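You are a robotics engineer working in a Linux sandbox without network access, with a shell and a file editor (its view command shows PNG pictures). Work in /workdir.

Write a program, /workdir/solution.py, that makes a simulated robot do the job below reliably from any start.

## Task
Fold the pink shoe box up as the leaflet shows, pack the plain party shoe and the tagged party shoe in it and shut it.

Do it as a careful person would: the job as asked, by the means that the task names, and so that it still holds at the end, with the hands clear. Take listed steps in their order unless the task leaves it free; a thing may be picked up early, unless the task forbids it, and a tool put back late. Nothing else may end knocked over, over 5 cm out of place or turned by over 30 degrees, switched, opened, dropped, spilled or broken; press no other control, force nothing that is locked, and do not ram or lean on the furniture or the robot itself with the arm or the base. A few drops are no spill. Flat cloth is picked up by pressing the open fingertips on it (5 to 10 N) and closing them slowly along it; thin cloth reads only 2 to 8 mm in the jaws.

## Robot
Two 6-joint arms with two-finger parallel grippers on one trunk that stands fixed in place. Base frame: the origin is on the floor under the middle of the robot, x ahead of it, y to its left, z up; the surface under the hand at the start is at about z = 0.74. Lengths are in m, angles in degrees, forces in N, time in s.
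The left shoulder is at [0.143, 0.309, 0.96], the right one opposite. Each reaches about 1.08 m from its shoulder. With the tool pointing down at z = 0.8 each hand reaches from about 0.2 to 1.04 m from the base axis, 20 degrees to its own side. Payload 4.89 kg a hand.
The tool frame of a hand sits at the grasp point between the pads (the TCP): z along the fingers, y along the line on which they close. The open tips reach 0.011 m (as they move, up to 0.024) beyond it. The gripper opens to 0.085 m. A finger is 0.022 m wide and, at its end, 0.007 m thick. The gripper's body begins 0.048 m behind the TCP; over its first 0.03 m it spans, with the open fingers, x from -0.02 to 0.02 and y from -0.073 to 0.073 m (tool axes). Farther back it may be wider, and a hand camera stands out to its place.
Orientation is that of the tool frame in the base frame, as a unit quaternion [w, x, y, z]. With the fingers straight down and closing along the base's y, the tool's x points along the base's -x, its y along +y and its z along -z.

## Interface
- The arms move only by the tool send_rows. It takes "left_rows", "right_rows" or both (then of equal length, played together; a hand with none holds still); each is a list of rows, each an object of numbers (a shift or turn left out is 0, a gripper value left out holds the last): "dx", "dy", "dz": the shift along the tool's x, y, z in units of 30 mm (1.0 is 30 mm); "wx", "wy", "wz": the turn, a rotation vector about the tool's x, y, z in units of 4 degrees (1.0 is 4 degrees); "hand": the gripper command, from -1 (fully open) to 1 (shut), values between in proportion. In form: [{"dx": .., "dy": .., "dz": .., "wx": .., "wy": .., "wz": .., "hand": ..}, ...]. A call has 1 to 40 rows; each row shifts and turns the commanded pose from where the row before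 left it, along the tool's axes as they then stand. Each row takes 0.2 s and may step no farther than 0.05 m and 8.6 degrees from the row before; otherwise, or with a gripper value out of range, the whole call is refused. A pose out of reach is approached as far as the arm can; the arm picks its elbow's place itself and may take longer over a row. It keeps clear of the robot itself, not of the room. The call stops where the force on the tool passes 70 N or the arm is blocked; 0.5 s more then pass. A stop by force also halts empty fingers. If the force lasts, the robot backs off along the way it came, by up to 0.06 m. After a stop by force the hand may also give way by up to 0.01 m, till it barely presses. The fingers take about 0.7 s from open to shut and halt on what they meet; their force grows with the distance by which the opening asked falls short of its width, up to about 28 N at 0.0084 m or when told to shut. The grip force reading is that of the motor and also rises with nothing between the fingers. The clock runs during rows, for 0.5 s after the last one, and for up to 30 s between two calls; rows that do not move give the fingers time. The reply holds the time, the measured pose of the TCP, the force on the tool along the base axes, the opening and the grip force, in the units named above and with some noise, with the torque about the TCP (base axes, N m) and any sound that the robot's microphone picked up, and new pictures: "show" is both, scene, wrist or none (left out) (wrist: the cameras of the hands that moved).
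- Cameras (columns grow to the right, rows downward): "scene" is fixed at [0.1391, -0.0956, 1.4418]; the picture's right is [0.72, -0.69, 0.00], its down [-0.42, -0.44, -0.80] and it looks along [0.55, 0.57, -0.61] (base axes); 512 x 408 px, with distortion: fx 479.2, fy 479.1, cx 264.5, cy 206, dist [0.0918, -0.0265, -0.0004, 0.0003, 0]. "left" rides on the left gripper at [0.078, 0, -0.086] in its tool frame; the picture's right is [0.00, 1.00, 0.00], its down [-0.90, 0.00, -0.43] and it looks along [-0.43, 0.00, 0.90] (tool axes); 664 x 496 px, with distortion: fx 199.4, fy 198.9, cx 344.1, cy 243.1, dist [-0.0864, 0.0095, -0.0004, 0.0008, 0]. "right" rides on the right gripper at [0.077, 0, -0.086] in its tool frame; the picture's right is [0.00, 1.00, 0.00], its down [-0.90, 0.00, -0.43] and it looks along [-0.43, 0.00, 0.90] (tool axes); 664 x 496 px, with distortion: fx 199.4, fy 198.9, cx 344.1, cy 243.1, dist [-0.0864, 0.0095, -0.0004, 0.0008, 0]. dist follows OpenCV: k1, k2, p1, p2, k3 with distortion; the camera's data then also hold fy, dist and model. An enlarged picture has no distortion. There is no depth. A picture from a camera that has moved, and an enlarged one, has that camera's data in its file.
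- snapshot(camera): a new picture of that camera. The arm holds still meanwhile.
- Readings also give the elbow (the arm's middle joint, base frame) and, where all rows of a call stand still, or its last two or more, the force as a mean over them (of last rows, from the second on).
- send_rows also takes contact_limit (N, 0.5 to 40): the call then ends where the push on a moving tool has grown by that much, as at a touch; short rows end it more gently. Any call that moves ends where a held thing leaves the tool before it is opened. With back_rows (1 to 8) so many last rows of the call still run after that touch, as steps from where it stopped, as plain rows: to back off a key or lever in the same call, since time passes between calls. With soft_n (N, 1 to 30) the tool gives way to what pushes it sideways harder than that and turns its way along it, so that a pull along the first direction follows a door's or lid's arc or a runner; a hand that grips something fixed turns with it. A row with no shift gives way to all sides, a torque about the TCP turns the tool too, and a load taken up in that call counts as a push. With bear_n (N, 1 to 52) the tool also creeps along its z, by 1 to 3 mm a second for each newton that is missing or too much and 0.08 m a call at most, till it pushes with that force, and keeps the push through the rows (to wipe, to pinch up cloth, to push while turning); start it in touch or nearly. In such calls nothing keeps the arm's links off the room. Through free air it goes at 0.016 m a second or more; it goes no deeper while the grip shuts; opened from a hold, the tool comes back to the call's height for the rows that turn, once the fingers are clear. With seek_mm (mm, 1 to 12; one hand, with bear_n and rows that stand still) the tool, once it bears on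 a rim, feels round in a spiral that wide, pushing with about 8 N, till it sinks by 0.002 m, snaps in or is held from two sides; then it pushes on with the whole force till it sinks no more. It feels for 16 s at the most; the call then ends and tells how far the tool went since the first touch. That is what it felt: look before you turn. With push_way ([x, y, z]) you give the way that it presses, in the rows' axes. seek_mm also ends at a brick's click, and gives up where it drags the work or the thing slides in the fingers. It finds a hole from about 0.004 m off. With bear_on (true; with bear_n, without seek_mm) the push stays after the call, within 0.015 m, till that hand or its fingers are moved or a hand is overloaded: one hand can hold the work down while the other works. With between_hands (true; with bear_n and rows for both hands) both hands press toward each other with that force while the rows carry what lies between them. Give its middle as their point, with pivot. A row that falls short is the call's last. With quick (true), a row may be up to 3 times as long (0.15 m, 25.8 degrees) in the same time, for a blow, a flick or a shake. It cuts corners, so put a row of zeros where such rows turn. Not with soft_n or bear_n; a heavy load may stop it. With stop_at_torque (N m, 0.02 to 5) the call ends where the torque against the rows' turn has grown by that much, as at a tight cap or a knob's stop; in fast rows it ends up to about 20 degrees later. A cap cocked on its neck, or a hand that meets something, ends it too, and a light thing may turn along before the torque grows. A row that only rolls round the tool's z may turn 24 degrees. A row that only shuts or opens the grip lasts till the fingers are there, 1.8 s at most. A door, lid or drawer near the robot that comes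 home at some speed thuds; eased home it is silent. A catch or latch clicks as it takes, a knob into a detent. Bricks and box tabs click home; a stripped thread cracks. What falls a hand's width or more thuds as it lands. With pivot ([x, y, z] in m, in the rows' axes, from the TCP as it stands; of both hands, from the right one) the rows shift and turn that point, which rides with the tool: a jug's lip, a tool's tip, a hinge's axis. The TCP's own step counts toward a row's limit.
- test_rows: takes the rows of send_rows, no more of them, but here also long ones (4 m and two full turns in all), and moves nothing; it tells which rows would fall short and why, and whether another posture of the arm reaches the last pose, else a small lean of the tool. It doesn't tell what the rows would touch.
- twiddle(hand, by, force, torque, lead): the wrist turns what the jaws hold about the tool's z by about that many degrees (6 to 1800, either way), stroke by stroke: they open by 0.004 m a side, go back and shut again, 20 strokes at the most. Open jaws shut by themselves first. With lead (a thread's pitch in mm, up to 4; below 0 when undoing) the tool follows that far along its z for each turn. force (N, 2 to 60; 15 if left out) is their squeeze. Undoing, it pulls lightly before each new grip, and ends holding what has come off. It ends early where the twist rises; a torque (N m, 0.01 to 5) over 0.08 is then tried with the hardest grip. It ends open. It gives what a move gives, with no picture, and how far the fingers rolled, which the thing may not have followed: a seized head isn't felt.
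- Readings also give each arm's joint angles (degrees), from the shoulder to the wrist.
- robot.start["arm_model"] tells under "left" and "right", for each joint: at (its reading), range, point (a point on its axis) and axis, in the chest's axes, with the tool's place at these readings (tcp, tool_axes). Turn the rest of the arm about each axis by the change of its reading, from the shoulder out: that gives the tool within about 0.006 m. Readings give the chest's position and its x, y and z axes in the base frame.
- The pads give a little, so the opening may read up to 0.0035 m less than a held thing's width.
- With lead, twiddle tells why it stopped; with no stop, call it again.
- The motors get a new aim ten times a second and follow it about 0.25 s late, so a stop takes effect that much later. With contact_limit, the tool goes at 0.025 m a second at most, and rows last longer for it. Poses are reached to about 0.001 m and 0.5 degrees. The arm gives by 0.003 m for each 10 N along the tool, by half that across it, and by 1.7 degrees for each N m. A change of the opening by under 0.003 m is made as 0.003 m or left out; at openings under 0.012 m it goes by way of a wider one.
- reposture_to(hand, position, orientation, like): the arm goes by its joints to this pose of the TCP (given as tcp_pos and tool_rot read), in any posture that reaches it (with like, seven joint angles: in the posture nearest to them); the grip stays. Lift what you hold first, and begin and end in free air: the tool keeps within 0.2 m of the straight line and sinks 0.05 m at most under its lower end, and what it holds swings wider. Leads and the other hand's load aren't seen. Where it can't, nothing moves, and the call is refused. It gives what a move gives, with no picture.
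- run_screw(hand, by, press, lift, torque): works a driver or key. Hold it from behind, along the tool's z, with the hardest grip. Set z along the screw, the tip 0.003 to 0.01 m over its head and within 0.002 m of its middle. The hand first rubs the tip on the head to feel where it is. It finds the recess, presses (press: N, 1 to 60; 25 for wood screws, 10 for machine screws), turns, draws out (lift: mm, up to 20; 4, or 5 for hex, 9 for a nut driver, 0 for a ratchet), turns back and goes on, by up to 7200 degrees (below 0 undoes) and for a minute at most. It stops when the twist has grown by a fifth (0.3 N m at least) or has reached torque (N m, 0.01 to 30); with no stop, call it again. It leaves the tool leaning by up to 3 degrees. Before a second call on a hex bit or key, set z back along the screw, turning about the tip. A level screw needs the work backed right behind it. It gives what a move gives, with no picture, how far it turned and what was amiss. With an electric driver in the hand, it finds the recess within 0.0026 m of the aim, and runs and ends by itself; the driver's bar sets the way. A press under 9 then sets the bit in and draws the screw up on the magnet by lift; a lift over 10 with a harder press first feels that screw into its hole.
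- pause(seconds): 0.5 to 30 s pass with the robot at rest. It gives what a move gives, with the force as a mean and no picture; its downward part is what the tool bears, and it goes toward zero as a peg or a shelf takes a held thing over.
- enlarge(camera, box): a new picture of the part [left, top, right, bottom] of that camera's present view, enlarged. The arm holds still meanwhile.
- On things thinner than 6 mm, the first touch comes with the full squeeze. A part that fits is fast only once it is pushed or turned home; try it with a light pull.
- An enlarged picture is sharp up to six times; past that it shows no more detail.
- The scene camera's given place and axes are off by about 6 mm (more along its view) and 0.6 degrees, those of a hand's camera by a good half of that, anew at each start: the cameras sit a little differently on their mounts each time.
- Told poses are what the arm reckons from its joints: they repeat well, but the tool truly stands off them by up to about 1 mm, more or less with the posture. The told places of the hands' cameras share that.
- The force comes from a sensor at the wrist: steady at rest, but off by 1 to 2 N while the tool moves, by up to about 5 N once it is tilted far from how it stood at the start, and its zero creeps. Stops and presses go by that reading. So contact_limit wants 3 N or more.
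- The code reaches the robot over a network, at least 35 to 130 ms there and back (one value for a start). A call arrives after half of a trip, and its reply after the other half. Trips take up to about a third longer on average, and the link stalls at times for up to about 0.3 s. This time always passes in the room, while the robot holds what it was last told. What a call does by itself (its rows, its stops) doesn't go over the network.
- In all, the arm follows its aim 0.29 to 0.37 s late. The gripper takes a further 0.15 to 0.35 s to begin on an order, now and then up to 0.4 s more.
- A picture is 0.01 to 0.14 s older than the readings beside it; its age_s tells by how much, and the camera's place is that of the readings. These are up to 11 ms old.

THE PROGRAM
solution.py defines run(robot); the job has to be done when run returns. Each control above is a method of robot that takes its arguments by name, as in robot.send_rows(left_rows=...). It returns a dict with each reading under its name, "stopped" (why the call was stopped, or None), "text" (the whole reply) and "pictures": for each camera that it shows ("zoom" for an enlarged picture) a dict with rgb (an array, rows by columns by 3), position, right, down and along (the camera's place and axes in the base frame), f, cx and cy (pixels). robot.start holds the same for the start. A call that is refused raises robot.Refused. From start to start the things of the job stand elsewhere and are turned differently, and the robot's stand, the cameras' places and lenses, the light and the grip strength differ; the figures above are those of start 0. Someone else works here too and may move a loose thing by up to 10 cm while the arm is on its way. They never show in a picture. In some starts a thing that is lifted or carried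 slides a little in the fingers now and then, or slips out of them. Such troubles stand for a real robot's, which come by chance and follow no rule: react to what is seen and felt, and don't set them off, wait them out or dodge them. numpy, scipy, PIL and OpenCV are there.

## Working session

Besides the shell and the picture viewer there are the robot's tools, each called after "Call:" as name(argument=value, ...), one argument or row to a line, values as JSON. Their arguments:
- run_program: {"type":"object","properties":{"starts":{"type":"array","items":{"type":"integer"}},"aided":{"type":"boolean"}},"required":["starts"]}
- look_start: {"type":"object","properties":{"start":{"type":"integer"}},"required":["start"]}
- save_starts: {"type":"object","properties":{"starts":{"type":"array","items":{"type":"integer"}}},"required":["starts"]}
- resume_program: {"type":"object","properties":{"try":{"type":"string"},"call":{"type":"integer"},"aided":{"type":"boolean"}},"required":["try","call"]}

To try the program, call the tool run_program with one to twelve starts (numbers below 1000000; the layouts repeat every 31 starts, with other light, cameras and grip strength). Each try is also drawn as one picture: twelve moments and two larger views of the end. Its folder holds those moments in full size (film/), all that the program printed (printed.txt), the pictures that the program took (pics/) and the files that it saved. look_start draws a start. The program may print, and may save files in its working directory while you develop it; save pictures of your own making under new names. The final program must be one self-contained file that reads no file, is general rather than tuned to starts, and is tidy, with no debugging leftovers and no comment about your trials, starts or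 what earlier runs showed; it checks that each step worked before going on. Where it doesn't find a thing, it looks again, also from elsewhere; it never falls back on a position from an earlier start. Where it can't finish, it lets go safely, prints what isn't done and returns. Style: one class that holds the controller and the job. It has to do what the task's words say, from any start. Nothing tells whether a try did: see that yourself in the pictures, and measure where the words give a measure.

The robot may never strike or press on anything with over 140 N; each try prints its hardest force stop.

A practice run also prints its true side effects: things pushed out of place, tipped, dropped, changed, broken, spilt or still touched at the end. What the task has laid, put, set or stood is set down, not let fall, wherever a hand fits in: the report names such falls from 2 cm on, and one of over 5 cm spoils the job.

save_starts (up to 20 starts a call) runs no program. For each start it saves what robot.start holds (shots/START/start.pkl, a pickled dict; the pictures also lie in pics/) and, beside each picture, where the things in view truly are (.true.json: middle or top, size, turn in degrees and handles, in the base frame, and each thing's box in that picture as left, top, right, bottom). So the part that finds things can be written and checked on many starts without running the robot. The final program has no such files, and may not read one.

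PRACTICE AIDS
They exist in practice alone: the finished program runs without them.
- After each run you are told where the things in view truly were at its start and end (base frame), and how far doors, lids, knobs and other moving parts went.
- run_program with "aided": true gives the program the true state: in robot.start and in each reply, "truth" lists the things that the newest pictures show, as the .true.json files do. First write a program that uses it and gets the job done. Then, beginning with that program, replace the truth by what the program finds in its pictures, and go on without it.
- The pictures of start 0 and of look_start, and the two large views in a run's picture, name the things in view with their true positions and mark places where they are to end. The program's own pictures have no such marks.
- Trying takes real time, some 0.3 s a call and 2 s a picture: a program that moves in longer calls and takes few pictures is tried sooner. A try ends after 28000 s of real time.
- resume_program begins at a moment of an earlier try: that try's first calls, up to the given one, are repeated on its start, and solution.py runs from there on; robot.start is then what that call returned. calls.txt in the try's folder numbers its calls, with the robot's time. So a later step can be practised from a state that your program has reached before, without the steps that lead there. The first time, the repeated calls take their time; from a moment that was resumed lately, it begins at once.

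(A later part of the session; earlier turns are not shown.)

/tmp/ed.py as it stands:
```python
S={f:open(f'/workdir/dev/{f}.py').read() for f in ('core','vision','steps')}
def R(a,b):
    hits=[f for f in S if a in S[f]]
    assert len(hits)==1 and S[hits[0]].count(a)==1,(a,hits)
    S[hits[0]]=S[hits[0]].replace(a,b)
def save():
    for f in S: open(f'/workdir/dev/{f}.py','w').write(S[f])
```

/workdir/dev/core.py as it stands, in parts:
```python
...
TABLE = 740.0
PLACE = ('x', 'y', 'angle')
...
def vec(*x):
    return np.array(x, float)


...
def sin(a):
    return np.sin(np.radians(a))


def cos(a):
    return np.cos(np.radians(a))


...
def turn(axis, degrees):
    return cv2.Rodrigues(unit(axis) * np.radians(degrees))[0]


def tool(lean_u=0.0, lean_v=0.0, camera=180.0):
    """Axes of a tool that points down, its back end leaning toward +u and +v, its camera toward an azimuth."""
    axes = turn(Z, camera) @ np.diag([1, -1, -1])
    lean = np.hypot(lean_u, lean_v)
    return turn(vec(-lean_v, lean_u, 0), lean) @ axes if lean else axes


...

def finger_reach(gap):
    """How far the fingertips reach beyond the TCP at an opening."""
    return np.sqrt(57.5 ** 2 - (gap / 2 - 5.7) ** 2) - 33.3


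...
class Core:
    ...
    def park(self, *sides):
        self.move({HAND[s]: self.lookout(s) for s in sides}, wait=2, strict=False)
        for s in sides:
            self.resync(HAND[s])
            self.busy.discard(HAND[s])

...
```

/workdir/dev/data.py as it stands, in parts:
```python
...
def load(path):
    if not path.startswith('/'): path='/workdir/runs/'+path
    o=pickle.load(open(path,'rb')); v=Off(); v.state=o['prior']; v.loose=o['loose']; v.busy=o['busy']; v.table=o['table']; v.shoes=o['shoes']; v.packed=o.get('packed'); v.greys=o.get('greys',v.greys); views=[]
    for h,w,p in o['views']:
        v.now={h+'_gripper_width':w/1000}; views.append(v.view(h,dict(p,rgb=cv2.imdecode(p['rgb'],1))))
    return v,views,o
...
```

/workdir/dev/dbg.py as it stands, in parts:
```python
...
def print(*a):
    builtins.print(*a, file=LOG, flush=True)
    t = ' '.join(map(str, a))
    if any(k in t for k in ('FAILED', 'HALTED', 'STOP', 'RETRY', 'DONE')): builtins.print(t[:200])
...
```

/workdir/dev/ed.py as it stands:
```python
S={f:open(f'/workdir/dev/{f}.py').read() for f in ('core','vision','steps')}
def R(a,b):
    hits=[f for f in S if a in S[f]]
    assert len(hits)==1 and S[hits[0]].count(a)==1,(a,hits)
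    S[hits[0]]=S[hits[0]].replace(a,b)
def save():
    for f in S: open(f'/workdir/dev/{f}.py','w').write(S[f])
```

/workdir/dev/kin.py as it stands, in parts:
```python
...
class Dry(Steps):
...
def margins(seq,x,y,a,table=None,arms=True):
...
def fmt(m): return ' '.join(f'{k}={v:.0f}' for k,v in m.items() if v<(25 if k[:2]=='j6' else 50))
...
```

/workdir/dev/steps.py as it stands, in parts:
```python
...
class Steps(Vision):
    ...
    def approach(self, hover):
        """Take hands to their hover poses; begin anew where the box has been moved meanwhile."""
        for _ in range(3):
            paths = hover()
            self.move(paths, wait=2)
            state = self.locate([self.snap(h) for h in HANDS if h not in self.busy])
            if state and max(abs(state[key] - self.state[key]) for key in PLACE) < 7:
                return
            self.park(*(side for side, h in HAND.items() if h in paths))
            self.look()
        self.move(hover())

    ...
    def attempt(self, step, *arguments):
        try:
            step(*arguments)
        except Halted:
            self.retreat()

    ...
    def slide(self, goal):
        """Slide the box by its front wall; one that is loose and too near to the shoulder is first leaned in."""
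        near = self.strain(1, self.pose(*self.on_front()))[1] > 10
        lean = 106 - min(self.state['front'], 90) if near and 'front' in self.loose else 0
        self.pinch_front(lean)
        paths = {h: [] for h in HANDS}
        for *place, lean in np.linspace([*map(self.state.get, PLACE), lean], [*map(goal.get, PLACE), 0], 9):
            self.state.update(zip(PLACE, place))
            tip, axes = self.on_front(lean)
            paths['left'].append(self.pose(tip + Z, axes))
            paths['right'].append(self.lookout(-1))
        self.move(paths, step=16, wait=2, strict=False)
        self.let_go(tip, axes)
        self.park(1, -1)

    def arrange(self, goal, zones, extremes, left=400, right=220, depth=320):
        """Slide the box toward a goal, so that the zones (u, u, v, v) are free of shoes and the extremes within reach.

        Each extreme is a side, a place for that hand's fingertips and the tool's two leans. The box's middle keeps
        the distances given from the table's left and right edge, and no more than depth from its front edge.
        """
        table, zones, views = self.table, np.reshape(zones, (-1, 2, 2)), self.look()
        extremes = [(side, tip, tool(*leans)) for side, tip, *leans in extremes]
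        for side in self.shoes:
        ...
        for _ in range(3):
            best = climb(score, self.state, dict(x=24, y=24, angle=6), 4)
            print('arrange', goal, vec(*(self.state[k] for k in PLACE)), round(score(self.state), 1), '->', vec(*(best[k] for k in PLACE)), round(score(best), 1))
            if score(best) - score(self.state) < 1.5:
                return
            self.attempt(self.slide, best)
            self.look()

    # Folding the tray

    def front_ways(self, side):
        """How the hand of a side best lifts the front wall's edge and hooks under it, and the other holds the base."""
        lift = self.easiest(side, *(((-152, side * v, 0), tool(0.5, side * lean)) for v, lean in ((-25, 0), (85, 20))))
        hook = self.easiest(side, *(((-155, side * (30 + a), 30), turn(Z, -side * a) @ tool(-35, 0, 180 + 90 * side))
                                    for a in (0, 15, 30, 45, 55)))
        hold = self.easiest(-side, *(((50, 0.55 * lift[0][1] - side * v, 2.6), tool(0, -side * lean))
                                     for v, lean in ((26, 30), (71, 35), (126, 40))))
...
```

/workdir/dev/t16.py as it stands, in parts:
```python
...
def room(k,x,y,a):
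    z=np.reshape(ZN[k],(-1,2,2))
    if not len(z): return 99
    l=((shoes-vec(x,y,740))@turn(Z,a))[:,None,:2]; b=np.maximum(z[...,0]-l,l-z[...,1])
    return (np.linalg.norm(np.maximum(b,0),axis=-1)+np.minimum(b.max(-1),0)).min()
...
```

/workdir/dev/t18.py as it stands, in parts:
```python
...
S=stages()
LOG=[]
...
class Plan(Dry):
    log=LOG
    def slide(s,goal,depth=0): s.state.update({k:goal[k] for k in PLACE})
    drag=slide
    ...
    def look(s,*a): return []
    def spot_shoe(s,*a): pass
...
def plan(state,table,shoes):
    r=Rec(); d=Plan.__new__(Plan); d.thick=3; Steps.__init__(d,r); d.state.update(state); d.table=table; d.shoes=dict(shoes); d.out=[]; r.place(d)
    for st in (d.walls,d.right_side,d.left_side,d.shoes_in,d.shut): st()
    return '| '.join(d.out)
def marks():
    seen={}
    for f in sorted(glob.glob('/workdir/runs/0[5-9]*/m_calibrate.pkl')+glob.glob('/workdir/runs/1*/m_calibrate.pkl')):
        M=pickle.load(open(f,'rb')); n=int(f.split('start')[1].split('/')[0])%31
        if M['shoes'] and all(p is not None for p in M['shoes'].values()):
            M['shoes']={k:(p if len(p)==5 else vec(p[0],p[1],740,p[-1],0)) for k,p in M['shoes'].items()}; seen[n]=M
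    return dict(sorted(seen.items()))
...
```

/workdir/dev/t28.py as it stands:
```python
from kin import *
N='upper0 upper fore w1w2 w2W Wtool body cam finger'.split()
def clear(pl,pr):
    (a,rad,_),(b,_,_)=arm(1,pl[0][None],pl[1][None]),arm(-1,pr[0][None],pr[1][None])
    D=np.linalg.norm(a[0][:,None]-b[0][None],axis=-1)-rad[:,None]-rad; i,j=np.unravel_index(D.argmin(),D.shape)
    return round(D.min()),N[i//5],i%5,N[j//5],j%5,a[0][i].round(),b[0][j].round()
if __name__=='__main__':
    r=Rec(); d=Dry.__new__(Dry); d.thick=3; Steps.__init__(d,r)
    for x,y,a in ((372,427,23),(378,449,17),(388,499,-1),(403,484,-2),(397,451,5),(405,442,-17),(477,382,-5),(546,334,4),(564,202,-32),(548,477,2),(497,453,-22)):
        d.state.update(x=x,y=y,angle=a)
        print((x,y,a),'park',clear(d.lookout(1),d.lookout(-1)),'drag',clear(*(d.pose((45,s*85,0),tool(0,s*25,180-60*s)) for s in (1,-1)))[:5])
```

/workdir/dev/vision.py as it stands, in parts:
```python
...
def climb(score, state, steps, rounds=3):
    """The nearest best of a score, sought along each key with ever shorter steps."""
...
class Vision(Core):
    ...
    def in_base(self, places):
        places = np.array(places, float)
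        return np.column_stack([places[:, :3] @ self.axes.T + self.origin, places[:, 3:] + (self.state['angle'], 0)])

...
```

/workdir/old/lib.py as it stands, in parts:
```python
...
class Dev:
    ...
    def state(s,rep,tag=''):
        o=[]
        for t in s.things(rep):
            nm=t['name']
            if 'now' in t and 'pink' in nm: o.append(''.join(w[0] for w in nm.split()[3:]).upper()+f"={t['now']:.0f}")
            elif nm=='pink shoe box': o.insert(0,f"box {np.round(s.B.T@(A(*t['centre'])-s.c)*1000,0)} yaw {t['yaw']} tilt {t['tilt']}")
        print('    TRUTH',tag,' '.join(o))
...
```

```bash
cd /workdir; cat runs/100_start20/log.txt | tail -40; cd dev; cat kin.py; cat t29.py; time python3 t18.py
```

```text
[39] front bent |l [ 53 -20 3] F[ 5 -1 38] w0.0 err[3 1 0] |r [-27 -85 28] F[-11 -1 10] w0.0 err[-3 0 4]
[40] HALTED |l [ 53 -20 3] F[ 4 -1 39] w0.0 err[3 1 0] |r [-101 -85 67] F[ 1 1 -0] w0.0 ## right hand out of reach, approached as far as the arm can: row 12 (row 12: the arm would meet the other arm; short by 0.01 m and 0.0 degrees)
[49] look 572/631 min0.86 d[1.5 2.4] ERR[0.4 0.9] 0.1 F=90(90)
[51] look 583/629 min0.88 d[0.1 0.1] ERR[0.5 1. ] 0.1
[51] shoe 1.40 [335.2 146.4 0. -25.7 0. ] ERRplain[0.6 3.5 0. ] -4 t0
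[51] shoe 1.26 [ -69.4 -336.8 0. -122.5 0. ]
arrange (630, 10, -45) [373.1 430.1  24.1] -1166.2 -> [406.1 439.1 -15.7] -79.2
[54] look 478/570 min0.81 d[-0.2 0.2] ERR[0.3 1.2] 0.1
[62] look 734/807 min0.87 d[-0.2 1.4] ERR[-0.2 1.5] 0.4
arrange (630, 10, -45) [406.2 440.5 -15.6] -79.2 -> [406.2 440.5 -15.6] -79.2
[65] look 624/699 min0.86 d[ 0.5 -0.2] ERR[0.3 1.3] 0.5
[69] NEAR right 77 (252.0, -473.0, 141.0)
[89] back bent |l [-10 205 7] F[ 2 -5 34] w0.0 |r [ 23 -30 25] F[ 2 -2 14] w0.0 err[ 3 -0 8]
[94] look 697/792 min0.84 d[-9.1 7.1] ERR[-0.1 1.8] 0.3 B=92
=== walls [94] t=225
[96] look 699/789 min0.84 d[-0. -0.] ERR[-0.1 1.7] 0.2
[96] shoe 0.88 [-115.6 431.7 0. 5.8 0. ]
[96] shoe 1.14 [-161.8 -142.2 0. 108.2 0. ]
arrange (640, 0, -46) [399.3 449.7 -13.8] -1005.6 -> [543.3 422.7   5. ] -144.3
[99] look 425/495 min0.83 d[ 0.2 -0.3] ERR[0.1 1.4] 0.2
[107] look 700/826 min0.74 d[ 0.7 -0.2] ERR[0.2 1.6] 0.1
arrange (640, 0, -46) [544.1 422.6   5.1] -144.2 -> [544.1 422.6   5.1] -144.2
[110] look 457/572 min0.78 d[-0.1 -0.4] ERR[0.1 1.2] 0.0
[114] look 262/372 min0.70 d[ 4.4 -0.7] ERR[4.7 0.8] -0.2
[117] ear |l [-8 40 5] F[-6 -4 39] w0.0 |r [ 40 -66 24] F[ 0 0 -0] w0.0
[120] look 293/387 min0.76 d[-0.1 -0. ] ERR[ 4.4 -0.2] -0.2 RBE=96(93)
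[123] ear |l [-7 41 5] F[-4 -3 39] w0.0 |r [-40 -65 24] F[ 1 -1 1] w0.0
[126] look 346/385 min0.90 d[-3.4 0.6] ERR[0. 0.5] -0.1 RFE=95(92)
lifted -7.1 [ 0.  -0.9 -0.2] centre -15.1 low 38.0
[137] NEAR right 53 (136.0, -575.0, 209.0)
[146] pressed 0 |r [ 37 -105 9] F[-4 -9 40] w8.4
[148] pressed 0 |r [ 37 -106 9] F[ -3 -13 50] w4.4
[150] pressed 0 |r [ 37 -104 9] F[ -2 -10 53] w8.4
[152] pressed 0 |r [ 37 -104 8] F[-0 -9 51] w8.0
[154] look 108/153 min0.70 d[3.7 4.3] ERR[1.4 1. ] 0.7 RBE=96(88) RI=90(-0) RO=90(1) RT=90(0)
[156] look 311/349 min0.89 d[3.2 4.7] ERR[0.8 0.4] 0.3 RI=90(-0) RO=23(1) RT=71(0)
[158] look 111/160 min0.69 d[0.2 1.2] ERR[0.9 1.7] 0.7 RBE=103(88) RI=90(-0) RO=23(1) RT=71(0)
[160] look 307/350 min0.87 d[0.4 0.6] ERR[1.2 1.1] 0.3 RI=93(-0) RO=23(1) RT=63(0)
[162] look 112/164 min0.68 d[0.1 1.2] ERR[1.2 2.2] 0.6 RBE=129(88) RI=93(-0) RO=23(1) RT=63(0)
[164] look 319/356 min0.89 d[-0.2 0.3] ERR[1. 1.3] 0.3 RBE=99(88) RI=92(-0) RO=22(1) RT=58(0)
"vectorised reach model and recorded pose sequences per stage (box frame)"
from data import *
ST=start(10)
class Rec:
    class Refused(Exception): pass
    def __init__(s): s.start=ST; s.rows=[]; s.tag=''; s.stop=None
    def place(s,d):
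        s.p={};s.R={};s.g={}
        for side,h in HAND.items(): s.p[h],s.R[h],s.g[h]=d.lookout(side); d.aim[h]=s.p[h],s.R[h]; d.gap[h]=0
        d.now=s.reply()
    def reply(s,stopped=None,text=''):
        r={'stopped':stopped,'text':text,'clock':0}
        for h in HANDS:
            x,y,z,w=Rotation.from_matrix(s.R[h]).as_quat(); r.update({h+'_tcp_pos':s.p[h]/1000,h+'_tool_rot':[w,x,y,z],h+'_gripper_width':s.g[h]/1000,h+'_force':[0,0,0]})
        return r
    def pause(s,seconds): return s.reply()
    def send_rows(s,left_rows=None,right_rows=None,**o):
        rows={h:r for h,r in (('left',left_rows),('right',right_rows)) if r}
        for i in range(len(next(iter(rows.values())))):
            for h,r in rows.items():
                g=lambda *k:vec(*[r[i].get(x,0) for x in k])
                s.p[h]=s.p[h]+s.R[h]@g('dx','dy','dz')*30; s.R[h]=s.R[h]@Rotation.from_rotvec(g('wx','wy','wz')*4,degrees=True).as_matrix()
                if 'hand' in r[i]: s.g[h]=(1-r[i]['hand'])*42.5
            s.rows.append([(s.p[h].copy(),s.R[h].copy(),s.g[h]) for h in HANDS])
        return s.reply(text='click' if 'bear_n' in o else '')
class Dry(Steps):
    def say(s,*a,**k): pass
    ang=heights=shoe_truth=say
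    def snap(s,h): return None
    def locate(s,*a,**k): return s.state
    def find_shoe(s,views,places,*a,**k): return None
    def excess(s,*a): return 0
    def slip(s,*a): return 0
    def look(s,*a): return []
    def hover_over(s,side,place): return place,s.lean,0
    def width(s,h):
        w=super().width(h); return w or s.thick
NS['print']=lambda *a,**k:None
def record(f,**state):
    r=Rec(); d=Dry.__new__(Dry); d.thick=3; d.lean=0; Steps.__init__(d,r); d.state.update(x=600,y=0,angle=-30,**state); r.place(d); f(d)
    P=np.array([[(h[0]-d.origin)@d.axes for h in row] for row in r.rows]); R=np.array([[d.axes.T@h[1] for h in row] for row in r.rows])
    keep=[0]
    for i in range(1,len(P)):
        if np.abs(P[i]-P[keep[-1]]).max()>15 or np.abs(R[i]-R[keep[-1]]).max()>.07: keep.append(i)
    return P[keep],R[keep]
def un(v): return v/np.linalg.norm(v,axis=-1,keepdims=True)
def arm(side,p,R):
    b=vec(60,420*side,960); z=R[:,:,2]; x=R[:,:,0]; y=R[:,:,1]; W=p-242*z; d=W-b; r=np.hypot(d[:,0],d[:,1])
    phi=np.arctan2(d[:,1],d[:,0])+side*np.arcsin(np.minimum(134/r,1)); f=np.stack([np.cos(phi),np.sin(phi),0*phi],1); o=np.cross(Z,f)
    a5=-un(np.cross(o,z)); w2=W-100*a5; w1=w2+127*side*o
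    rho=((w2-b)*f).sum(1); hh=w2[:,2]-960; L=np.hypot(rho,hh); Lc=np.clip(L,40,816.9)
    al=np.arctan2(hh,rho)+np.arccos(np.clip((425**2+Lc**2-392**2)/(2*425*Lc),-1,1))
    e=b+425*(np.cos(al)[:,None]*f+np.sin(al)[:,None]*Z); sh=b-138*side*o; e0=e-138*side*o; el=e-7*side*o
    caps=[(sh,e0,58),(e0,el,62),(el,w1,45),(w1+40*side*o,w2,48),(w2,W,45),(W-40*z,W+160*z,45),(p-70*z-45*y,p-70*z+45*y,22),(p-100*z,p-100*z+85*x,22),(p-50*z,p+15*z,14)]
    t=np.linspace(0,1,5)[:,None,None]
    pts=np.concatenate([a+t*(c-a) for a,c,_ in caps]).transpose(1,0,2); rad=np.repeat([c[2] for c in caps],5)
    j6=np.degrees(np.arctan2((x*np.cross(z,-a5)).sum(1),(x*-a5).sum(1))); j6=np.degrees(np.unwrap(np.radians(j6)))
    return pts,rad,dict(far=(817-L).min(),near=(r-280).min(),j6=175-np.abs(j6).max())
def margins(seq,x,y,a,table=None,arms=True):
    P,R=seq; B=turn(Z,a); P=P@B.T+vec(x,y,740); R=B@R; out={}; C=[]
    for i,(side,h) in enumerate(HAND.items()):
        pts,rad,m=arm(side,P[:,i],R[:,i]); C.append(pts); out.update({k+h[0].upper():v for k,v in m.items()})
        if table:
            q=(pts-table['origin'])@table['axes']
            if side>0: out['wall']=(table['left']-q[...,1]-rad).min()
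            else:
                bey=table['right']-q[...,1]; fr=table['front']+270-q[...,0]
                out['bench']=(np.minimum(np.maximum(np.maximum(60-bey,q[...,2]-64),fr),np.maximum(np.maximum(240-bey,q[...,2]-156),fr))-rad).min()
    if arms:
        D=np.linalg.norm(C[0][:,:,None]-C[1][:,None],axis=-1)-rad[:,None]-rad; out['arms']=D.min(); out['links']=min(D[:,:15].min(),D[:,:,:15].min())-45
    return out
def shoe_stage(side,u,hgt,lean):
    def f(d):
        d.thick=42; d.lean=lean; d.move({HAND[side]:d.holding((40,side*255,12,0,0),tool(-lean))}); d.robot.rows.clear(); d.stow(side,vec(40,side*255,0,0,0),u,hgt); d.park(side)
    return f
def side_stage(side):
    def f(d):
        for end in (1,-1): d.fold_ear(side,end,'lid')
        d.fold_side(side)
    return f
def pinch(d): d.let_go(*d.pinch_front()); d.park(1)
def shut(d): d.fold_tuck(); d.close_lid(); d.is_shut.__func__; 
def stages():
    S=dict(front=record(lambda d:d.raise_front()),pinch=record(pinch,front=88),back=record(lambda d:d.raise_back(),front=88),
      right=record(side_stage(-1)),left=record(side_stage(1)),spread=record(lambda d:d.push_back()),shut=record(shut))
    for lean in (0,30): S[f'plain{lean}']=record(shoe_stage(1,-5,0,lean)); S[f'tag{lean}']=record(shoe_stage(-1,-29,8,lean))
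    return S
def fmt(m): return ' '.join(f'{k}={v:.0f}' for k,v in m.items() if v<(25 if k[:2]=='j6' else 50))
def table_of(run): return pickle.load(open(f'/workdir/runs/{run}/m_calibrate.pkl','rb'))
if __name__=='__main__':
    S=stages(); T=table_of('065_start15')['table']
    for k,g in dict(front=(630,35,-30),pinch=(630,35,-30),back=(630,10,-45),right=(640,0,-46),left=(590,-20,-22),plain0=(620,0,-42),plain30=(620,0,-42),spread=(620,0,-42),tag0=(620,0,-42),shut=(575,-10,-22)).items():
        print(k,len(S[k][0]),fmt(margins(S[k],*g,T)))
    T=table_of('068_start0')['table']
    for k in S: print('0',k,fmt(margins(S[k],549,478,2,T)))
from t18 import *
from t28 import clear
import builtins
M=marks()[int(sys.argv[1])]
orig=Plan.rep
def rep(s,k,extra=''):
    P,R=S[k]; B=s.axes; res=[(clear(*((P[i,j]@B.T+s.origin,B@R[i,j]) for j in (0,1))),P[i].round()) for i in range(len(P))]
    c=min(res,key=lambda r:r[0][0]); builtins.print(k,c[0][:5],c[1].tolist())
    orig(s,k,extra)
Plan.rep=rep
print(plan(M['state'],M['table'],M['shoes'])); print(LOG)
0 fr(548,477,2;176) | ba(497,453,-22;125) bench=-33| ri(599,444,-18;226) links=11| le(569,324,-1;195) | lshoe0/0 | rshoe20/0 | sh(641,252,-22;266) 
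1 fr(676,-88,-19;168) | ba(655,-40,-45;119) | ri(667,-28,-46;119) | le(619,-76,-22;120) | lshoe45/0 | rshoe0/0 | sh(643,-52,-22;119) 
2 fr(627,-86,-39;180) | ba(630,-11,-45;129) | ri(633,-11,-36;131) | le(588,-47,-22;125) wall=2| lshoe35/10 wall=10| rshoe0/0 | sh(597,-32,-22;121) 
3 fr(615,0,-71;160) | ba(630,6,-45;166) | ri(651,-12,-42;194) bench=5| le(591,-21,-22;158) | lshoe0/0 | rshoe0/0 | sh(597,-24,-24;164) 
4 fr(564,-63,-32;168) | ba(618,6,-44;157) | ri(627,3,-37;166) | le(585,-39,-22;166) wall=4| lshoe15/0 | rshoe0/0 | sh(597,-21,-24;161) 
5 fr(692,69,-65;164) | ba(632,27,-42;152) | ri(632,27,-42;152) bench=2| le(590,-21,-22;156) | lshoe40/0 | rshoe0/0 | sh(599,-24,-23;165) 
6 fr(693,46,-59;180) | ba(630,22,-41;153) | ri(630,22,-41;153) bench=-3| le(591,-20,-22;155) | lshoe15/0 | rshoe0/0 | sh(603,-17,-23;161) 
7 fr(691,-4,-54;164) | ba(640,8,-43;120) | ri(640,8,-43;120) | le(610,-22,-22;120) | lshoe40/0 | rshoe0/0 | sh(613,-19,-22;120) 
8 fr(700,-57,-28;160) | ba(667,-33,-45;120) | ri(667,-33,-45;120) | le(625,-75,-22;119) | lshoe25/5 wall=3| rshoe0/0 | sh(640,-60,-22;119) 
9 fr(674,-139,-59;152) | ba(674,-91,-44;118) | ri(683,-82,-44;118) | le(647,-118,-21;118) wall=-0| lshoe45/0 farL=19| rshoe0/0 | sh(647,-118,-21;118) nearR=18
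10 fr(658,-12,-35;148) | ba(631,-0,-45;120) | ri(646,6,-46;127) | le(595,-36,-22;120) | lshoe15/5 | rshoe0/0 | sh(619,-12,-22;120) 
11 fr(534,-46,-26;140) | ba(621,2,-45;168) | ri(627,-1,-37;174) | le(588,-43,-22;176) wall=2| lshoe0/5 | rshoe0/0 | sh(600,-19,-23;168) 
12 fr(663,11,-66;140) | ba(633,8,-44;121) | ri(645,8,-47;130) | le(597,-25,-22;120) | lshoe40/0 | rshoe0/0 | sh(606,-16,-22;119) 
13 fr(663,-38,-59;172) | ba(633,4,-45;121) | ri(648,4,-46;132) | le(597,-32,-22;121) | lshoe40/0 | rshoe0/0 | sh(597,-32,-22;121) 
14 fr(704,85,-53;164) | ba(632,25,-41;157) | ri(632,25,-41;157) bench=-4| le(590,-20,-22;160) | lshoe30/0 | rshoe0/0 | sh(599,-20,-23;166) 
15 fr(628,34,-30;144) | ba(697,70,-48;168) | ri(646,88,-61;119) links=-17| le(598,13,-22;137) | lshoe25/0 | rshoe0/0 | sh(601,-11,-25;156) 
17 fr(709,10,-51;172) | ba(637,10,-44;121) | ri(637,10,-44;121) | le(607,-20,-22;121) | lshoe40/0 | rshoe0/0 | sh(604,-23,-22;121) 
19 fr(709,10,-51;172) | ba(637,10,-44;121) | ri(637,10,-44;121) | le(607,-20,-22;121) | lshoe40/0 | rshoe0/0 | sh(604,-23,-22;121) 
20 fr(372,427,23;148)R arms=9 links=-36| ba(408,439,-16;184) nearL=8 bench=-2| ri(543,421,5;319) bench=-19| le(546,334,3;321) | lshoe0/0 | rshoe15/0 | sh(564,202,-32;337) nearL=1 arms=15 links=-30
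real	0m7.129s
user	0m6.957s
sys	0m0.325s
```

```bash
cd /workdir/dev; cat t27.py t28.py; cat > t30.py <<'EOF'
"feasible region of a stage on a layout"
from t18 import *
import builtins
M=pickle.load(open('/workdir/runs/100_start20/m_walls.pkl','rb')); T=M['table']; M0=marks()[20]
builtins.print({k:round(v) for k,v in T.items() if np.ndim(v)==0},T['origin'],M0['shoes'],M['shoes'])
shoes=np.reshape([p[:3]+k*turn(Z,p[3])@U for p in M0['shoes'].values() for k in (-62,-20,20,58)],(-1,3))
zones=np.reshape([(-70,70,-241,241),(-100,100,-185,185),(-45,40,-330,-230)],(-1,2,2))
out=[]
for x in range(400,600,20):
  for y in range(360,580,20):
    for a in range(-40,31,10):
        local=((shoes-vec(x,y,740))@turn(Z,a))[:,None,:2]
        beyond=np.maximum(zones[...,0]-local,local-zones[...,1]); room=(np.linalg.norm(np.maximum(beyond,0),axis=-1)+np.minimum(beyond.max(-1),0)).min()
        if room<28: continue
        m=margins(S['right'],x,y,a,T); out.append((min(m['farR'],m['farL'],m['nearL'],m['links']+20,m['arms']-10,m['wall']),x,y,a,round(room),fmt(m)))
for o in sorted(out)[::-1][:14]: builtins.print(*o)
EOF
python3 t30.py
```

```text
from kin import *
Dry.look=lambda s,*a:[]
S=stages(); M=table_of('086_start20'); T=M['table']; print({k:v for k,v in T.items() if k!='axes'}, M['shoes'])
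flat=np.array([(323,72),(323,-72),(240,150),(240,-150),(66,241),(66,-241),(-66,241),(-66,-241)])
for k,ext in dict(front=flat,pinch=flat,back=flat,right=flat[4:],left=flat[4::2],plain0=flat[4:]*.5,tag0=flat[4:]*.5,spread=flat[4:]*.5,shut=flat[4:]*.5).items():
    res=[]
    for x,y,a in product(range(350,620,20),range(170,600,30),range(-60,61,10)):
        p=ext@turn(Z,a)[:2,:2].T+(x,y)
        if p[:,0].max()>724: continue
        m=margins((S[k][0][::2],S[k][1][::2]),x,y,a,T,arms=False)
        res.append((min(m['farL'],m['farR'],m['nearL'],m['nearR'],3*m['j6L'],3*m['j6R'],m['wall'],m['bench']+20),x,y,a,m))
    res.sort(key=lambda r:-r[0]); print(k)
    seen=set()
    for r in res:
        if r[3] in seen: continue
        seen.add(r[3]); print('  ',round(r[0]),r[1:4],fmt(r[4]))
        if len(seen)>3: break
from kin import *
N='upper0 upper fore w1w2 w2W Wtool body cam finger'.split()
def clear(pl,pr):
    (a,rad,_),(b,_,_)=arm(1,pl[0][None],pl[1][None]),arm(-1,pr[0][None],pr[1][None])
    D=np.linalg.norm(a[0][:,None]-b[0][None],axis=-1)-rad[:,None]-rad; i,j=np.unravel_index(D.argmin(),D.shape)
    return round(D.min()),N[i//5],i%5,N[j//5],j%5,a[0][i].round(),b[0][j].round()
if __name__=='__main__':
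    r=Rec(); d=Dry.__new__(Dry); d.thick=3; Steps.__init__(d,r)
    for x,y,a in ((372,427,23),(378,449,17),(388,499,-1),(403,484,-2),(397,451,5),(405,442,-17),(477,382,-5),(546,334,4),(564,202,-32),(548,477,2),(497,453,-22)):
        d.state.update(x=x,y=y,angle=a)
        print((x,y,a),'park',clear(d.lookout(1),d.lookout(-1)),'drag',clear(*(d.pose((45,s*85,0),tool(0,s*25,180-60*s)) for s in (1,-1)))[:5])
{'angle': 1, 'front': -148, 'back': 532, 'left': 464, 'right': -376} [372.3 427.1 740. ] {1: array([617.4, 699.8, 740. ,  -2.4,   0. ]), -1: array([579.9, 189.1, 740. ,   5.6,   0. ])} {1: array([617.4, 699.8, 740. ,  -2.4,   0. ]), -1: array([579.9, 189.1, 740. ,   5.6,   0. ])}
-26.822276509986835 500 420 -20 28 arms=-2 links=-47
-40.88754376862006 460 420 -10 28 bench=44 arms=-16 links=-61
-44.97757468390304 480 420 -20 30 arms=-20 links=-65
-45.972164616107705 440 360 -20 34 bench=18 arms=-21 links=-66
-49.02751302348486 420 540 20 39 nearL=12 farR=-47 arms=-24 links=-69
-49.961606137846545 420 400 0 28 nearL=-9 bench=31 arms=-25 links=-70
-51.79732798195093 460 440 -10 32 bench=42 arms=-27 links=-72
-51.82349869163612 480 440 -20 31 j6L=25 arms=-27 links=-72
-52.935397106488466 460 400 -20 29 bench=37 arms=-28 links=-73
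-54.471889801177156 440 460 0 37 nearL=43 bench=17 arms=-29 links=-74
-55.34921322525558 540 420 -30 30 j6L=23 farR=38 arms=-30 links=-75
-56.16373803927762 440 540 10 35 farR=-11 arms=-31 links=-76
-57.385092688170886 420 420 0 28 nearL=2 bench=32 arms=-32 links=-77
-57.56071759614183 480 380 -30 32 j6L=24 bench=25 arms=-33 links=-78
```

```bash
cd /workdir; ls runs/100_start20 runs/100_start20/film | head -80
```

```text
runs/100_start20:
b_017.pkl
b_020.pkl
b_024.pkl
b_049.pkl
b_051.pkl
b_054.pkl
b_062.pkl
b_065.pkl
b_094.pkl
b_096.pkl
b_099.pkl
b_107.pkl
b_110.pkl
b_114.pkl
b_120.pkl
b_126.pkl
b_154.pkl
b_156.pkl
b_158.pkl
b_160.pkl
b_162.pkl
b_164.pkl
calls.txt
film
film.png
log.txt
m_calibrate.pkl
m_walls.pkl
pics
printed.txt
s_017.pkl
s_051.pkl
s_096.pkl
solution.py

runs/100_start20/film:
00_0s.png
01_24s.png
02_51s.png
03_72s.png
04_102s.png
05_126s.png
06_162s.png
07_194s.png
08_239s.png
09_285s.png
10_363s.png
11_430s.png
```

```bash
cd /workdir/dev; for f in core vision steps; do cp $f.py ${f}_v15.py; done
cat > /tmp/e.py <<'EOF'
from ed import *
i=S['steps'].index("    def arrange("); j=S['steps'].index("    # Folding the tray")
S['steps']=S['steps'][:i]+'''    def room(self, box, zones, places):
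        """How far the middle lines of shoes at the places keep from the zones (u, u, v, v) of the box at x, y, angle."""
        zones, (x, y, _, heading, _) = np.reshape(zones, (-1, 2, 2)), np.reshape(places, (-1, 5)).T
        along = vec(-62, -20, 20, 58)[:, None]
        points = np.dstack([x + along * cos(heading), y + along * sin(heading)])
        local = ((points - box[:2]) @ turn(Z, box[2])[:2, :2])[:, :, None]
        beyond = np.maximum(zones[..., 0] - local, local - zones[..., 1])
        return (np.linalg.norm(np.maximum(beyond, 0), axis=-1) + np.minimum(beyond.max(-1), 0)).min(0)

    def arrange(self, goal, zones, extremes, left=400, right=220, depth=320):
        """Slide the box toward a goal, so that the zones are free of shoes and the extremes within reach.

        Each extreme is a side, a place for that hand's fingertips and the tool's two leans. The box's middle keeps
        the distances given from the table's left and right edge, and no more than depth from its front edge.
        """
        table, views = self.table, self.look()
        extremes = [(side, tip, tool(*leans)) for side, tip, *leans in extremes]
        for side in self.shoes:
            self.spot_shoe(side, views, 1.45)

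        def score(state):
            origin, axes = vec(state['x'], state['y'], TABLE), turn(Z, state['angle'])
            crowding = (38 - self.room(place_of(state), zones, [*self.shoes.values()])).max(0, initial=0)
            strain = np.ravel([self.strain(side, (origin + axes @ (tip - 24 * hand[:, 2]), axes @ hand, 0))
                               for side, tip, hand in extremes])
            u, v, _ = (origin - table['origin']) @ table['axes']
            overhang = np.maximum((table['front'] + 120 - u, u - table['front'] - depth,
                                   v + left - table['left'], table['right'] + right - v), 0)
            bearing = np.mean([np.degrees(np.arctan2(*(origin - p)[1::-1])) for p in self.shoulders.values()])
            away = np.abs(place_of(state) - goal - max(bearing, 0) * Z) / (35, 35, 6)
            hazard = (crowding @ crowding + strain @ strain) / 50 + overhang @ overhang / 10
            return -away @ np.minimum(away, 4) - hazard
        for _ in range(4):
            best = climb(score, self.state, dict(x=24, y=24, angle=6), 4)
            print('arrange', goal, place_of(self.state), round(score(self.state), 1), '->', place_of(best), round(score(best), 1), self.room(place_of(best), zones, [*self.shoes.values()]).min(1, initial=999))
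            crowded = [side for side, place in self.shoes.items() if (self.room(place_of(best), zones, place) < 15).any()]
            if crowded:
                self.set_aside(crowded[0], zones, np.linspace(place_of(self.state), place_of(best), 5))
            elif score(best) - score(self.state) > 1.5:
                self.attempt(self.slide, best)
            else:
                return
            self.look()

'''+S['steps'][j:]
R('''def finger_reach(gap):''','''def place_of(state):
    return vec(*(state[key] for key in PLACE))


def finger_reach(gap):''')
R("max(abs(state[key] - self.state[key]) for key in PLACE) < 7","np.abs(place_of(state) - place_of(self.state)).max() < 7")
R("np.linspace([*map(self.state.get, PLACE), lean], [*map(goal.get, PLACE), 0], 9)","np.linspace([*place_of(self.state), lean], [*place_of(goal), 0], 9)")
save()
EOF
PYTHONPATH=. python3 /tmp/e.py
cat > t31.py <<'EOF'
"dry plan with the planner's scores"
from t18 import *
import builtins
A=[]
NS['print']=lambda *a,**k: LOG.append(a) if a[0]=='front' else A.append(a) if a[0]=='arrange' else None
if not hasattr(Steps,'set_aside'): Plan.set_aside=lambda s,side,*a: (s.out.append('ASIDE'),s.shoes.__setitem__(side,vec(380,110,740,0,0)))
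for n,M in marks().items():
    A.clear(); p=plan(M['state'],M['table'],M['shoes'])
    last={}
    for a in A: last[a[1]]=a
    builtins.print(n,'ASIDE' in p,' '.join(f"{a[6]:.0f}/{min(a[7],default=0):.0f}" for a in list(last.values())[:4]), p if n in (0,15,20) else '')
EOF
python3 t31.py
```

```text
0 False -69/31 -53/33 -40/35 -55/31 fr(548,477,2;176) | ba(497,453,-22;125) bench=-33| ri(599,444,-18;226) links=11| le(569,324,-1;195) | lshoe0/0 | rshoe20/0 | sh(641,252,-22;266) 
1 False -3/77 -1/89 -3/157 -3/60 
2 False -0/60 -3/66 -1/179 -0/54 
3 False -0/39 -1/37 -0/93 -0/80 
4 False -0/38 -4/35 -0/112 -0/39 
5 False -0/37 -0/37 -0/85 -0/38 
6 False -0/38 -0/38 -0/91 -1/37 
7 False -0/39 -0/78 -0/131 -1/37 
8 False -3/69 -2/70 -4/146 -3/87 
9 False -10/39 -8/36 -11/116 -29/27 
10 False -0/41 -0/72 -0/125 -0/38 
11 False -0/54 -4/32 -0/114 -0/37 
12 False -0/38 -0/40 -0/130 -0/62 
13 False -0/48 -0/78 -0/171 -0/38 
14 False -0/37 -0/38 -0/79 -1/37 
15 False -14/23 -19/32 -1/37 -2/36 fr(628,34,-30;144) | ba(697,70,-48;168) | ri(646,88,-61;119) links=-17| le(598,13,-22;137) | lshoe25/0 | rshoe0/0 | sh(601,-11,-25;156) 
17 False -0/46 -0/79 -0/132 -0/38 
19 False -0/46 -0/79 -0/132 -0/38 
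20 True -79/37 -56/35 -35/65 -37/35 fr(372,427,23;148)R arms=9 links=-36| ba(408,439,-16;184) nearL=8 bench=-2| ASIDE| ri(546,376,-6;321) bench=-23| le(546,274,-3;320) | lshoe0/0 | rshoe0/0 | sh(564,202,-32;337) nearL=1 arms=15 links=-30
```

```bash
cd /workdir/dev; cat > /tmp/e.py <<'EOF'
from ed import *
R('''            best = climb(score, self.state, dict(x=24, y=24, angle=6), 4)
''','''            starts = ({**self.state, 'angle': self.state['angle'] + a} for a in (0, -20, 20))
            best = max((climb(score, start, dict(x=24, y=24, angle=6), 4) for start in starts), key=score)
''')
save()
EOF
PYTHONPATH=. python3 /tmp/e.py; time python3 t31.py; python3 - <<'EOF'
from t18 import *
import builtins
for n in (15,9,0):
    M=marks()[n]; builtins.print(n,{k:round(v) for k,v in M['table'].items() if np.ndim(v)==0},M['table']['origin'],M['shoes'])
EOF
```

```text
0 False -69/31 -53/33 -40/35 -55/33 fr(548,477,2;176) | ba(497,453,-22;125) bench=-33| ri(599,444,-18;226) links=11| le(563,321,2;189) | lshoe0/0 | rshoe20/0 | sh(641,252,-22;266) 
1 False -2/65 -1/89 -3/162 -3/51 
2 False -0/60 -3/65 -1/178 -0/54 
3 False -0/39 -1/37 -0/93 -0/80 
4 False -0/38 -4/42 -0/120 -0/39 
5 False -0/38 -0/38 -0/85 -0/37 
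6 False -0/37 -0/38 -0/91 -1/37 
7 False -0/38 -0/79 -0/120 -1/37 
8 False -3/69 -2/69 -4/123 -3/91 
9 False -10/38 -7/38 -11/116 -10/37 
10 False -0/50 -0/72 -0/125 -0/37 
11 False -0/54 -4/31 -0/116 -0/38 
12 False -0/38 -0/39 -0/130 -0/62 
13 False -0/42 -0/83 -0/174 -0/37 
14 False -0/38 -0/38 -0/79 -1/38 
15 False -12/23 -19/31 -1/37 -2/36 fr(628,34,-30;144) | ba(685,82,-42;151) | ri(646,88,-61;119) links=-16| le(598,13,-22;137) | lshoe25/0 | rshoe0/0 | sh(598,-20,-24;160) 
17 False -0/46 -0/79 -0/132 -0/37 
19 False -0/46 -0/79 -0/132 -0/37 
20 True -79/36 -56/35 -35/65 -37/35 fr(372,427,23;148)R arms=9 links=-36| ba(408,436,-15;184) nearL=7 bench=-2| ASIDE| ri(546,376,-6;321) bench=-23| le(546,274,-3;320) | lshoe0/0 | rshoe0/0 | sh(564,202,-32;337) nearL=-0 arms=15 links=-30
15 {'angle': -44, 'front': -144, 'back': 536, 'left': 472, 'right': -372} [628.4  34.4 740. ] {1: array([989. ,  71.3, 740. , 312. ,   0. ]), -1: array([ 533.6, -162.2,  740. ,  300. ,    0. ])}
9 {'angle': -44, 'front': -152, 'back': 540, 'left': 464, 'right': -384} [ 674.4 -139.5  740. ] {1: array([ 975.6, -113.7,  740. ,  308. ,    0. ]), -1: array([ 598.4, -448.6,  740. ,  329.6,    0. ])}
0 {'angle': 1, 'front': -176, 'back': 496, 'left': 460, 'right': -380} [548.1 477.3 740. ] {1: array([741.3, 731. , 740. ,  21.6,   0. ]), -1: array([646.5, 183.6, 740. ,  21.6,   0. ])}
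real	0m13.265s
user	0m13.103s
sys	0m0.291s
```

```bash
cd /workdir/dev; cat > /tmp/e.py <<'EOF'
from ed import *
i=S['steps'].index("        def score(state):\n            origin, axes = vec"); j=S['steps'].index("    # Folding the tray")
S['steps']=S['steps'][:i]+'''        def score(state, shoes):
            origin, axes = vec(state['x'], state['y'], TABLE), turn(Z, state['angle'])
            crowding = (38 - self.room(place_of(state), zones, shoes)).max(0, initial=0)
            strain = np.ravel([self.strain(side, (origin + axes @ (tip - 24 * hand[:, 2]), axes @ hand, 0))
                               for side, tip, hand in extremes])
            u, v, _ = (origin - table['origin']) @ table['axes']
            overhang = np.maximum((table['front'] + 120 - u, u - table['front'] - depth,
                                   v + left - table['left'], table['right'] + right - v), 0)
            bearing = np.mean([np.degrees(np.arctan2(*(origin - p)[1::-1])) for p in self.shoulders.values()])
            away = np.abs(place_of(state) - goal - max(bearing, 0) * Z) / (35, 35, 6)
            hazard = (crowding @ crowding + strain @ strain) / 50 + overhang @ overhang / 10
            return -away @ np.minimum(away, 4) - hazard

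        def plan(shoes):
            starts = ({**self.state, 'angle': self.state['angle'] + a} for a in (0, -20, 20))
            ends = (climb(lambda state: score(state, shoes), start, dict(x=24, y=24, angle=6), 4) for start in starts)
            return max((score(state, shoes), *place_of(state)) for state in ends)
        for _ in range(4):
            shoes = [*self.shoes.values()]
            (value, *best), (ideal, *free) = plan(shoes), plan([])
            print('arrange', goal, place_of(self.state), round(score(self.state, shoes), 1), '->', vec(*best), round(value, 1), self.room(best, zones, shoes).min(1, initial=999), round(ideal, 1))
            if ideal - value > 10:
                side = min(self.shoes, key=lambda side: self.room(free, zones, self.shoes[side]).min())
                self.set_aside(side, zones, np.linspace(place_of(self.state), free, 5))
            elif value - score(self.state, shoes) > 1.5:
                self.attempt(self.slide, best)
            else:
                return
            self.look()

'''+S['steps'][j:]
R("[*place_of(goal), 0]","[*goal, 0]")
save()
EOF
PYTHONPATH=. python3 /tmp/e.py; sed -i 's/def slide(s,goal,depth=0): s.state.update({k:goal\[k\] for k in PLACE})/def slide(s,goal,depth=0): s.state.update(zip(PLACE,goal))/' t18.py
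cat > t31.py <<'EOF'
"dry plan with the planner's scores"
from t18 import *
import builtins
A=[]
NS['print']=lambda *a,**k: LOG.append(a) if a[0]=='front' else A.append(a) if a[0]=='arrange' else builtins.print(*a) if a[0]=='aside' else None
if not hasattr(Steps,'set_aside'): Plan.set_aside=lambda s,side,*a: (s.out.append(f'ASIDE{side}'),s.shoes.__setitem__(side,vec(0,0,740,0,0)))
else:
    stow=Plan.stow
    def fake(s,side,place,*a,aside=None):
        if aside is None: return stow(s,side,place,*a)
        s.out.append(f'ASIDE{side}'); s.shoes[side]=s.in_base([aside])[0]
    Plan.stow=fake; Plan.park=lambda s,*a: Dry.park(s,*a)
for n,M in marks().items():
    A.clear(); p=plan(M['state'],M['table'],M['shoes'])
    first={}
    for a in A: first.setdefault(a[1],a)
    builtins.print(n,' '.join(f"{a[6]:.0f}({a[8]:.0f})/{min(a[7],default=0):.0f}" for a in list(first.values())[:4]), p if 'ASIDE' in p else '')
EOF
time python3 t31.py
```

```text
0 -69(-40)/31 -36(-36)/142 -39(-39)/79 -36(-36)/217 fr(548,477,2;176) | ASIDE-1| ba(554,318,-23;180) bench=-58| ri(638,318,-25;264) bench=9| le(590,318,-0;216) | lshoe0/0 | rshoe10/0 | sh(641,252,-22;266) 
1 -3(-3)/76 -1(-1)/89 -3(-3)/161 -3(-3)/59 
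2 -0(-0)/60 -3(-3)/67 -1(-1)/178 -0(-0)/54 
3 -0(-0)/39 -1(-0)/37 -0(-0)/93 -0(-0)/80 
4 -0(-0)/38 -4(-4)/43 -0(-0)/120 -0(-0)/39 
5 -0(-0)/38 -0(-0)/38 -0(-0)/85 -0(-0)/37 
6 -0(-0)/37 -0(-0)/38 -0(-0)/91 -1(-0)/37 
7 -0(-0)/38 -0(-0)/79 -0(-0)/120 -1(-0)/37 
8 -3(-3)/69 -2(-2)/69 -4(-4)/123 -3(-3)/91 
9 -10(-10)/38 -7(-7)/36 -11(-11)/116 -10(-10)/37 
10 -0(-0)/51 -0(-0)/72 -0(-0)/125 -0(-0)/37 
11 -0(-0)/54 -4(-2)/31 -0(-0)/116 -0(-0)/38 
12 -0(-0)/38 -0(-0)/39 -0(-0)/130 -0(-0)/62 
13 -0(-0)/42 -0(-0)/83 -0(-0)/174 -0(-0)/37 
14 -0(-0)/37 -0(-0)/38 -0(-0)/79 -1(-0)/38 
15 -12(-0)/23 -0(-0)/85 -0(-0)/164 -0(-0)/129 fr(628,34,-30;144) | ASIDE-1| ba(631,10,-44;163) | ri(643,10,-45;171) | le(589,-20,-22;154) | lshoe25/0 | rshoe0/0 | sh(595,-23,-24;160) 
17 -0(-0)/46 -0(-0)/79 -0(-0)/132 -0(-0)/37 
19 -0(-0)/46 -0(-0)/79 -0(-0)/132 -0(-0)/37 
20 -79(-56)/36 -39(-39)/179 -35(-35)/98 -36(-36)/241 fr(372,427,23;148)R arms=9 links=-36| ASIDE-1| ba(408,271,-29;182) bench=-62| ri(546,274,-25;320) bench=6| le(546,274,-3;320) | lshoe0/0 | rshoe0/0 | sh(564,202,-32;337) nearL=-0 arms=15 links=-30
real	0m21.534s
user	0m21.301s
sys	0m0.366s
```

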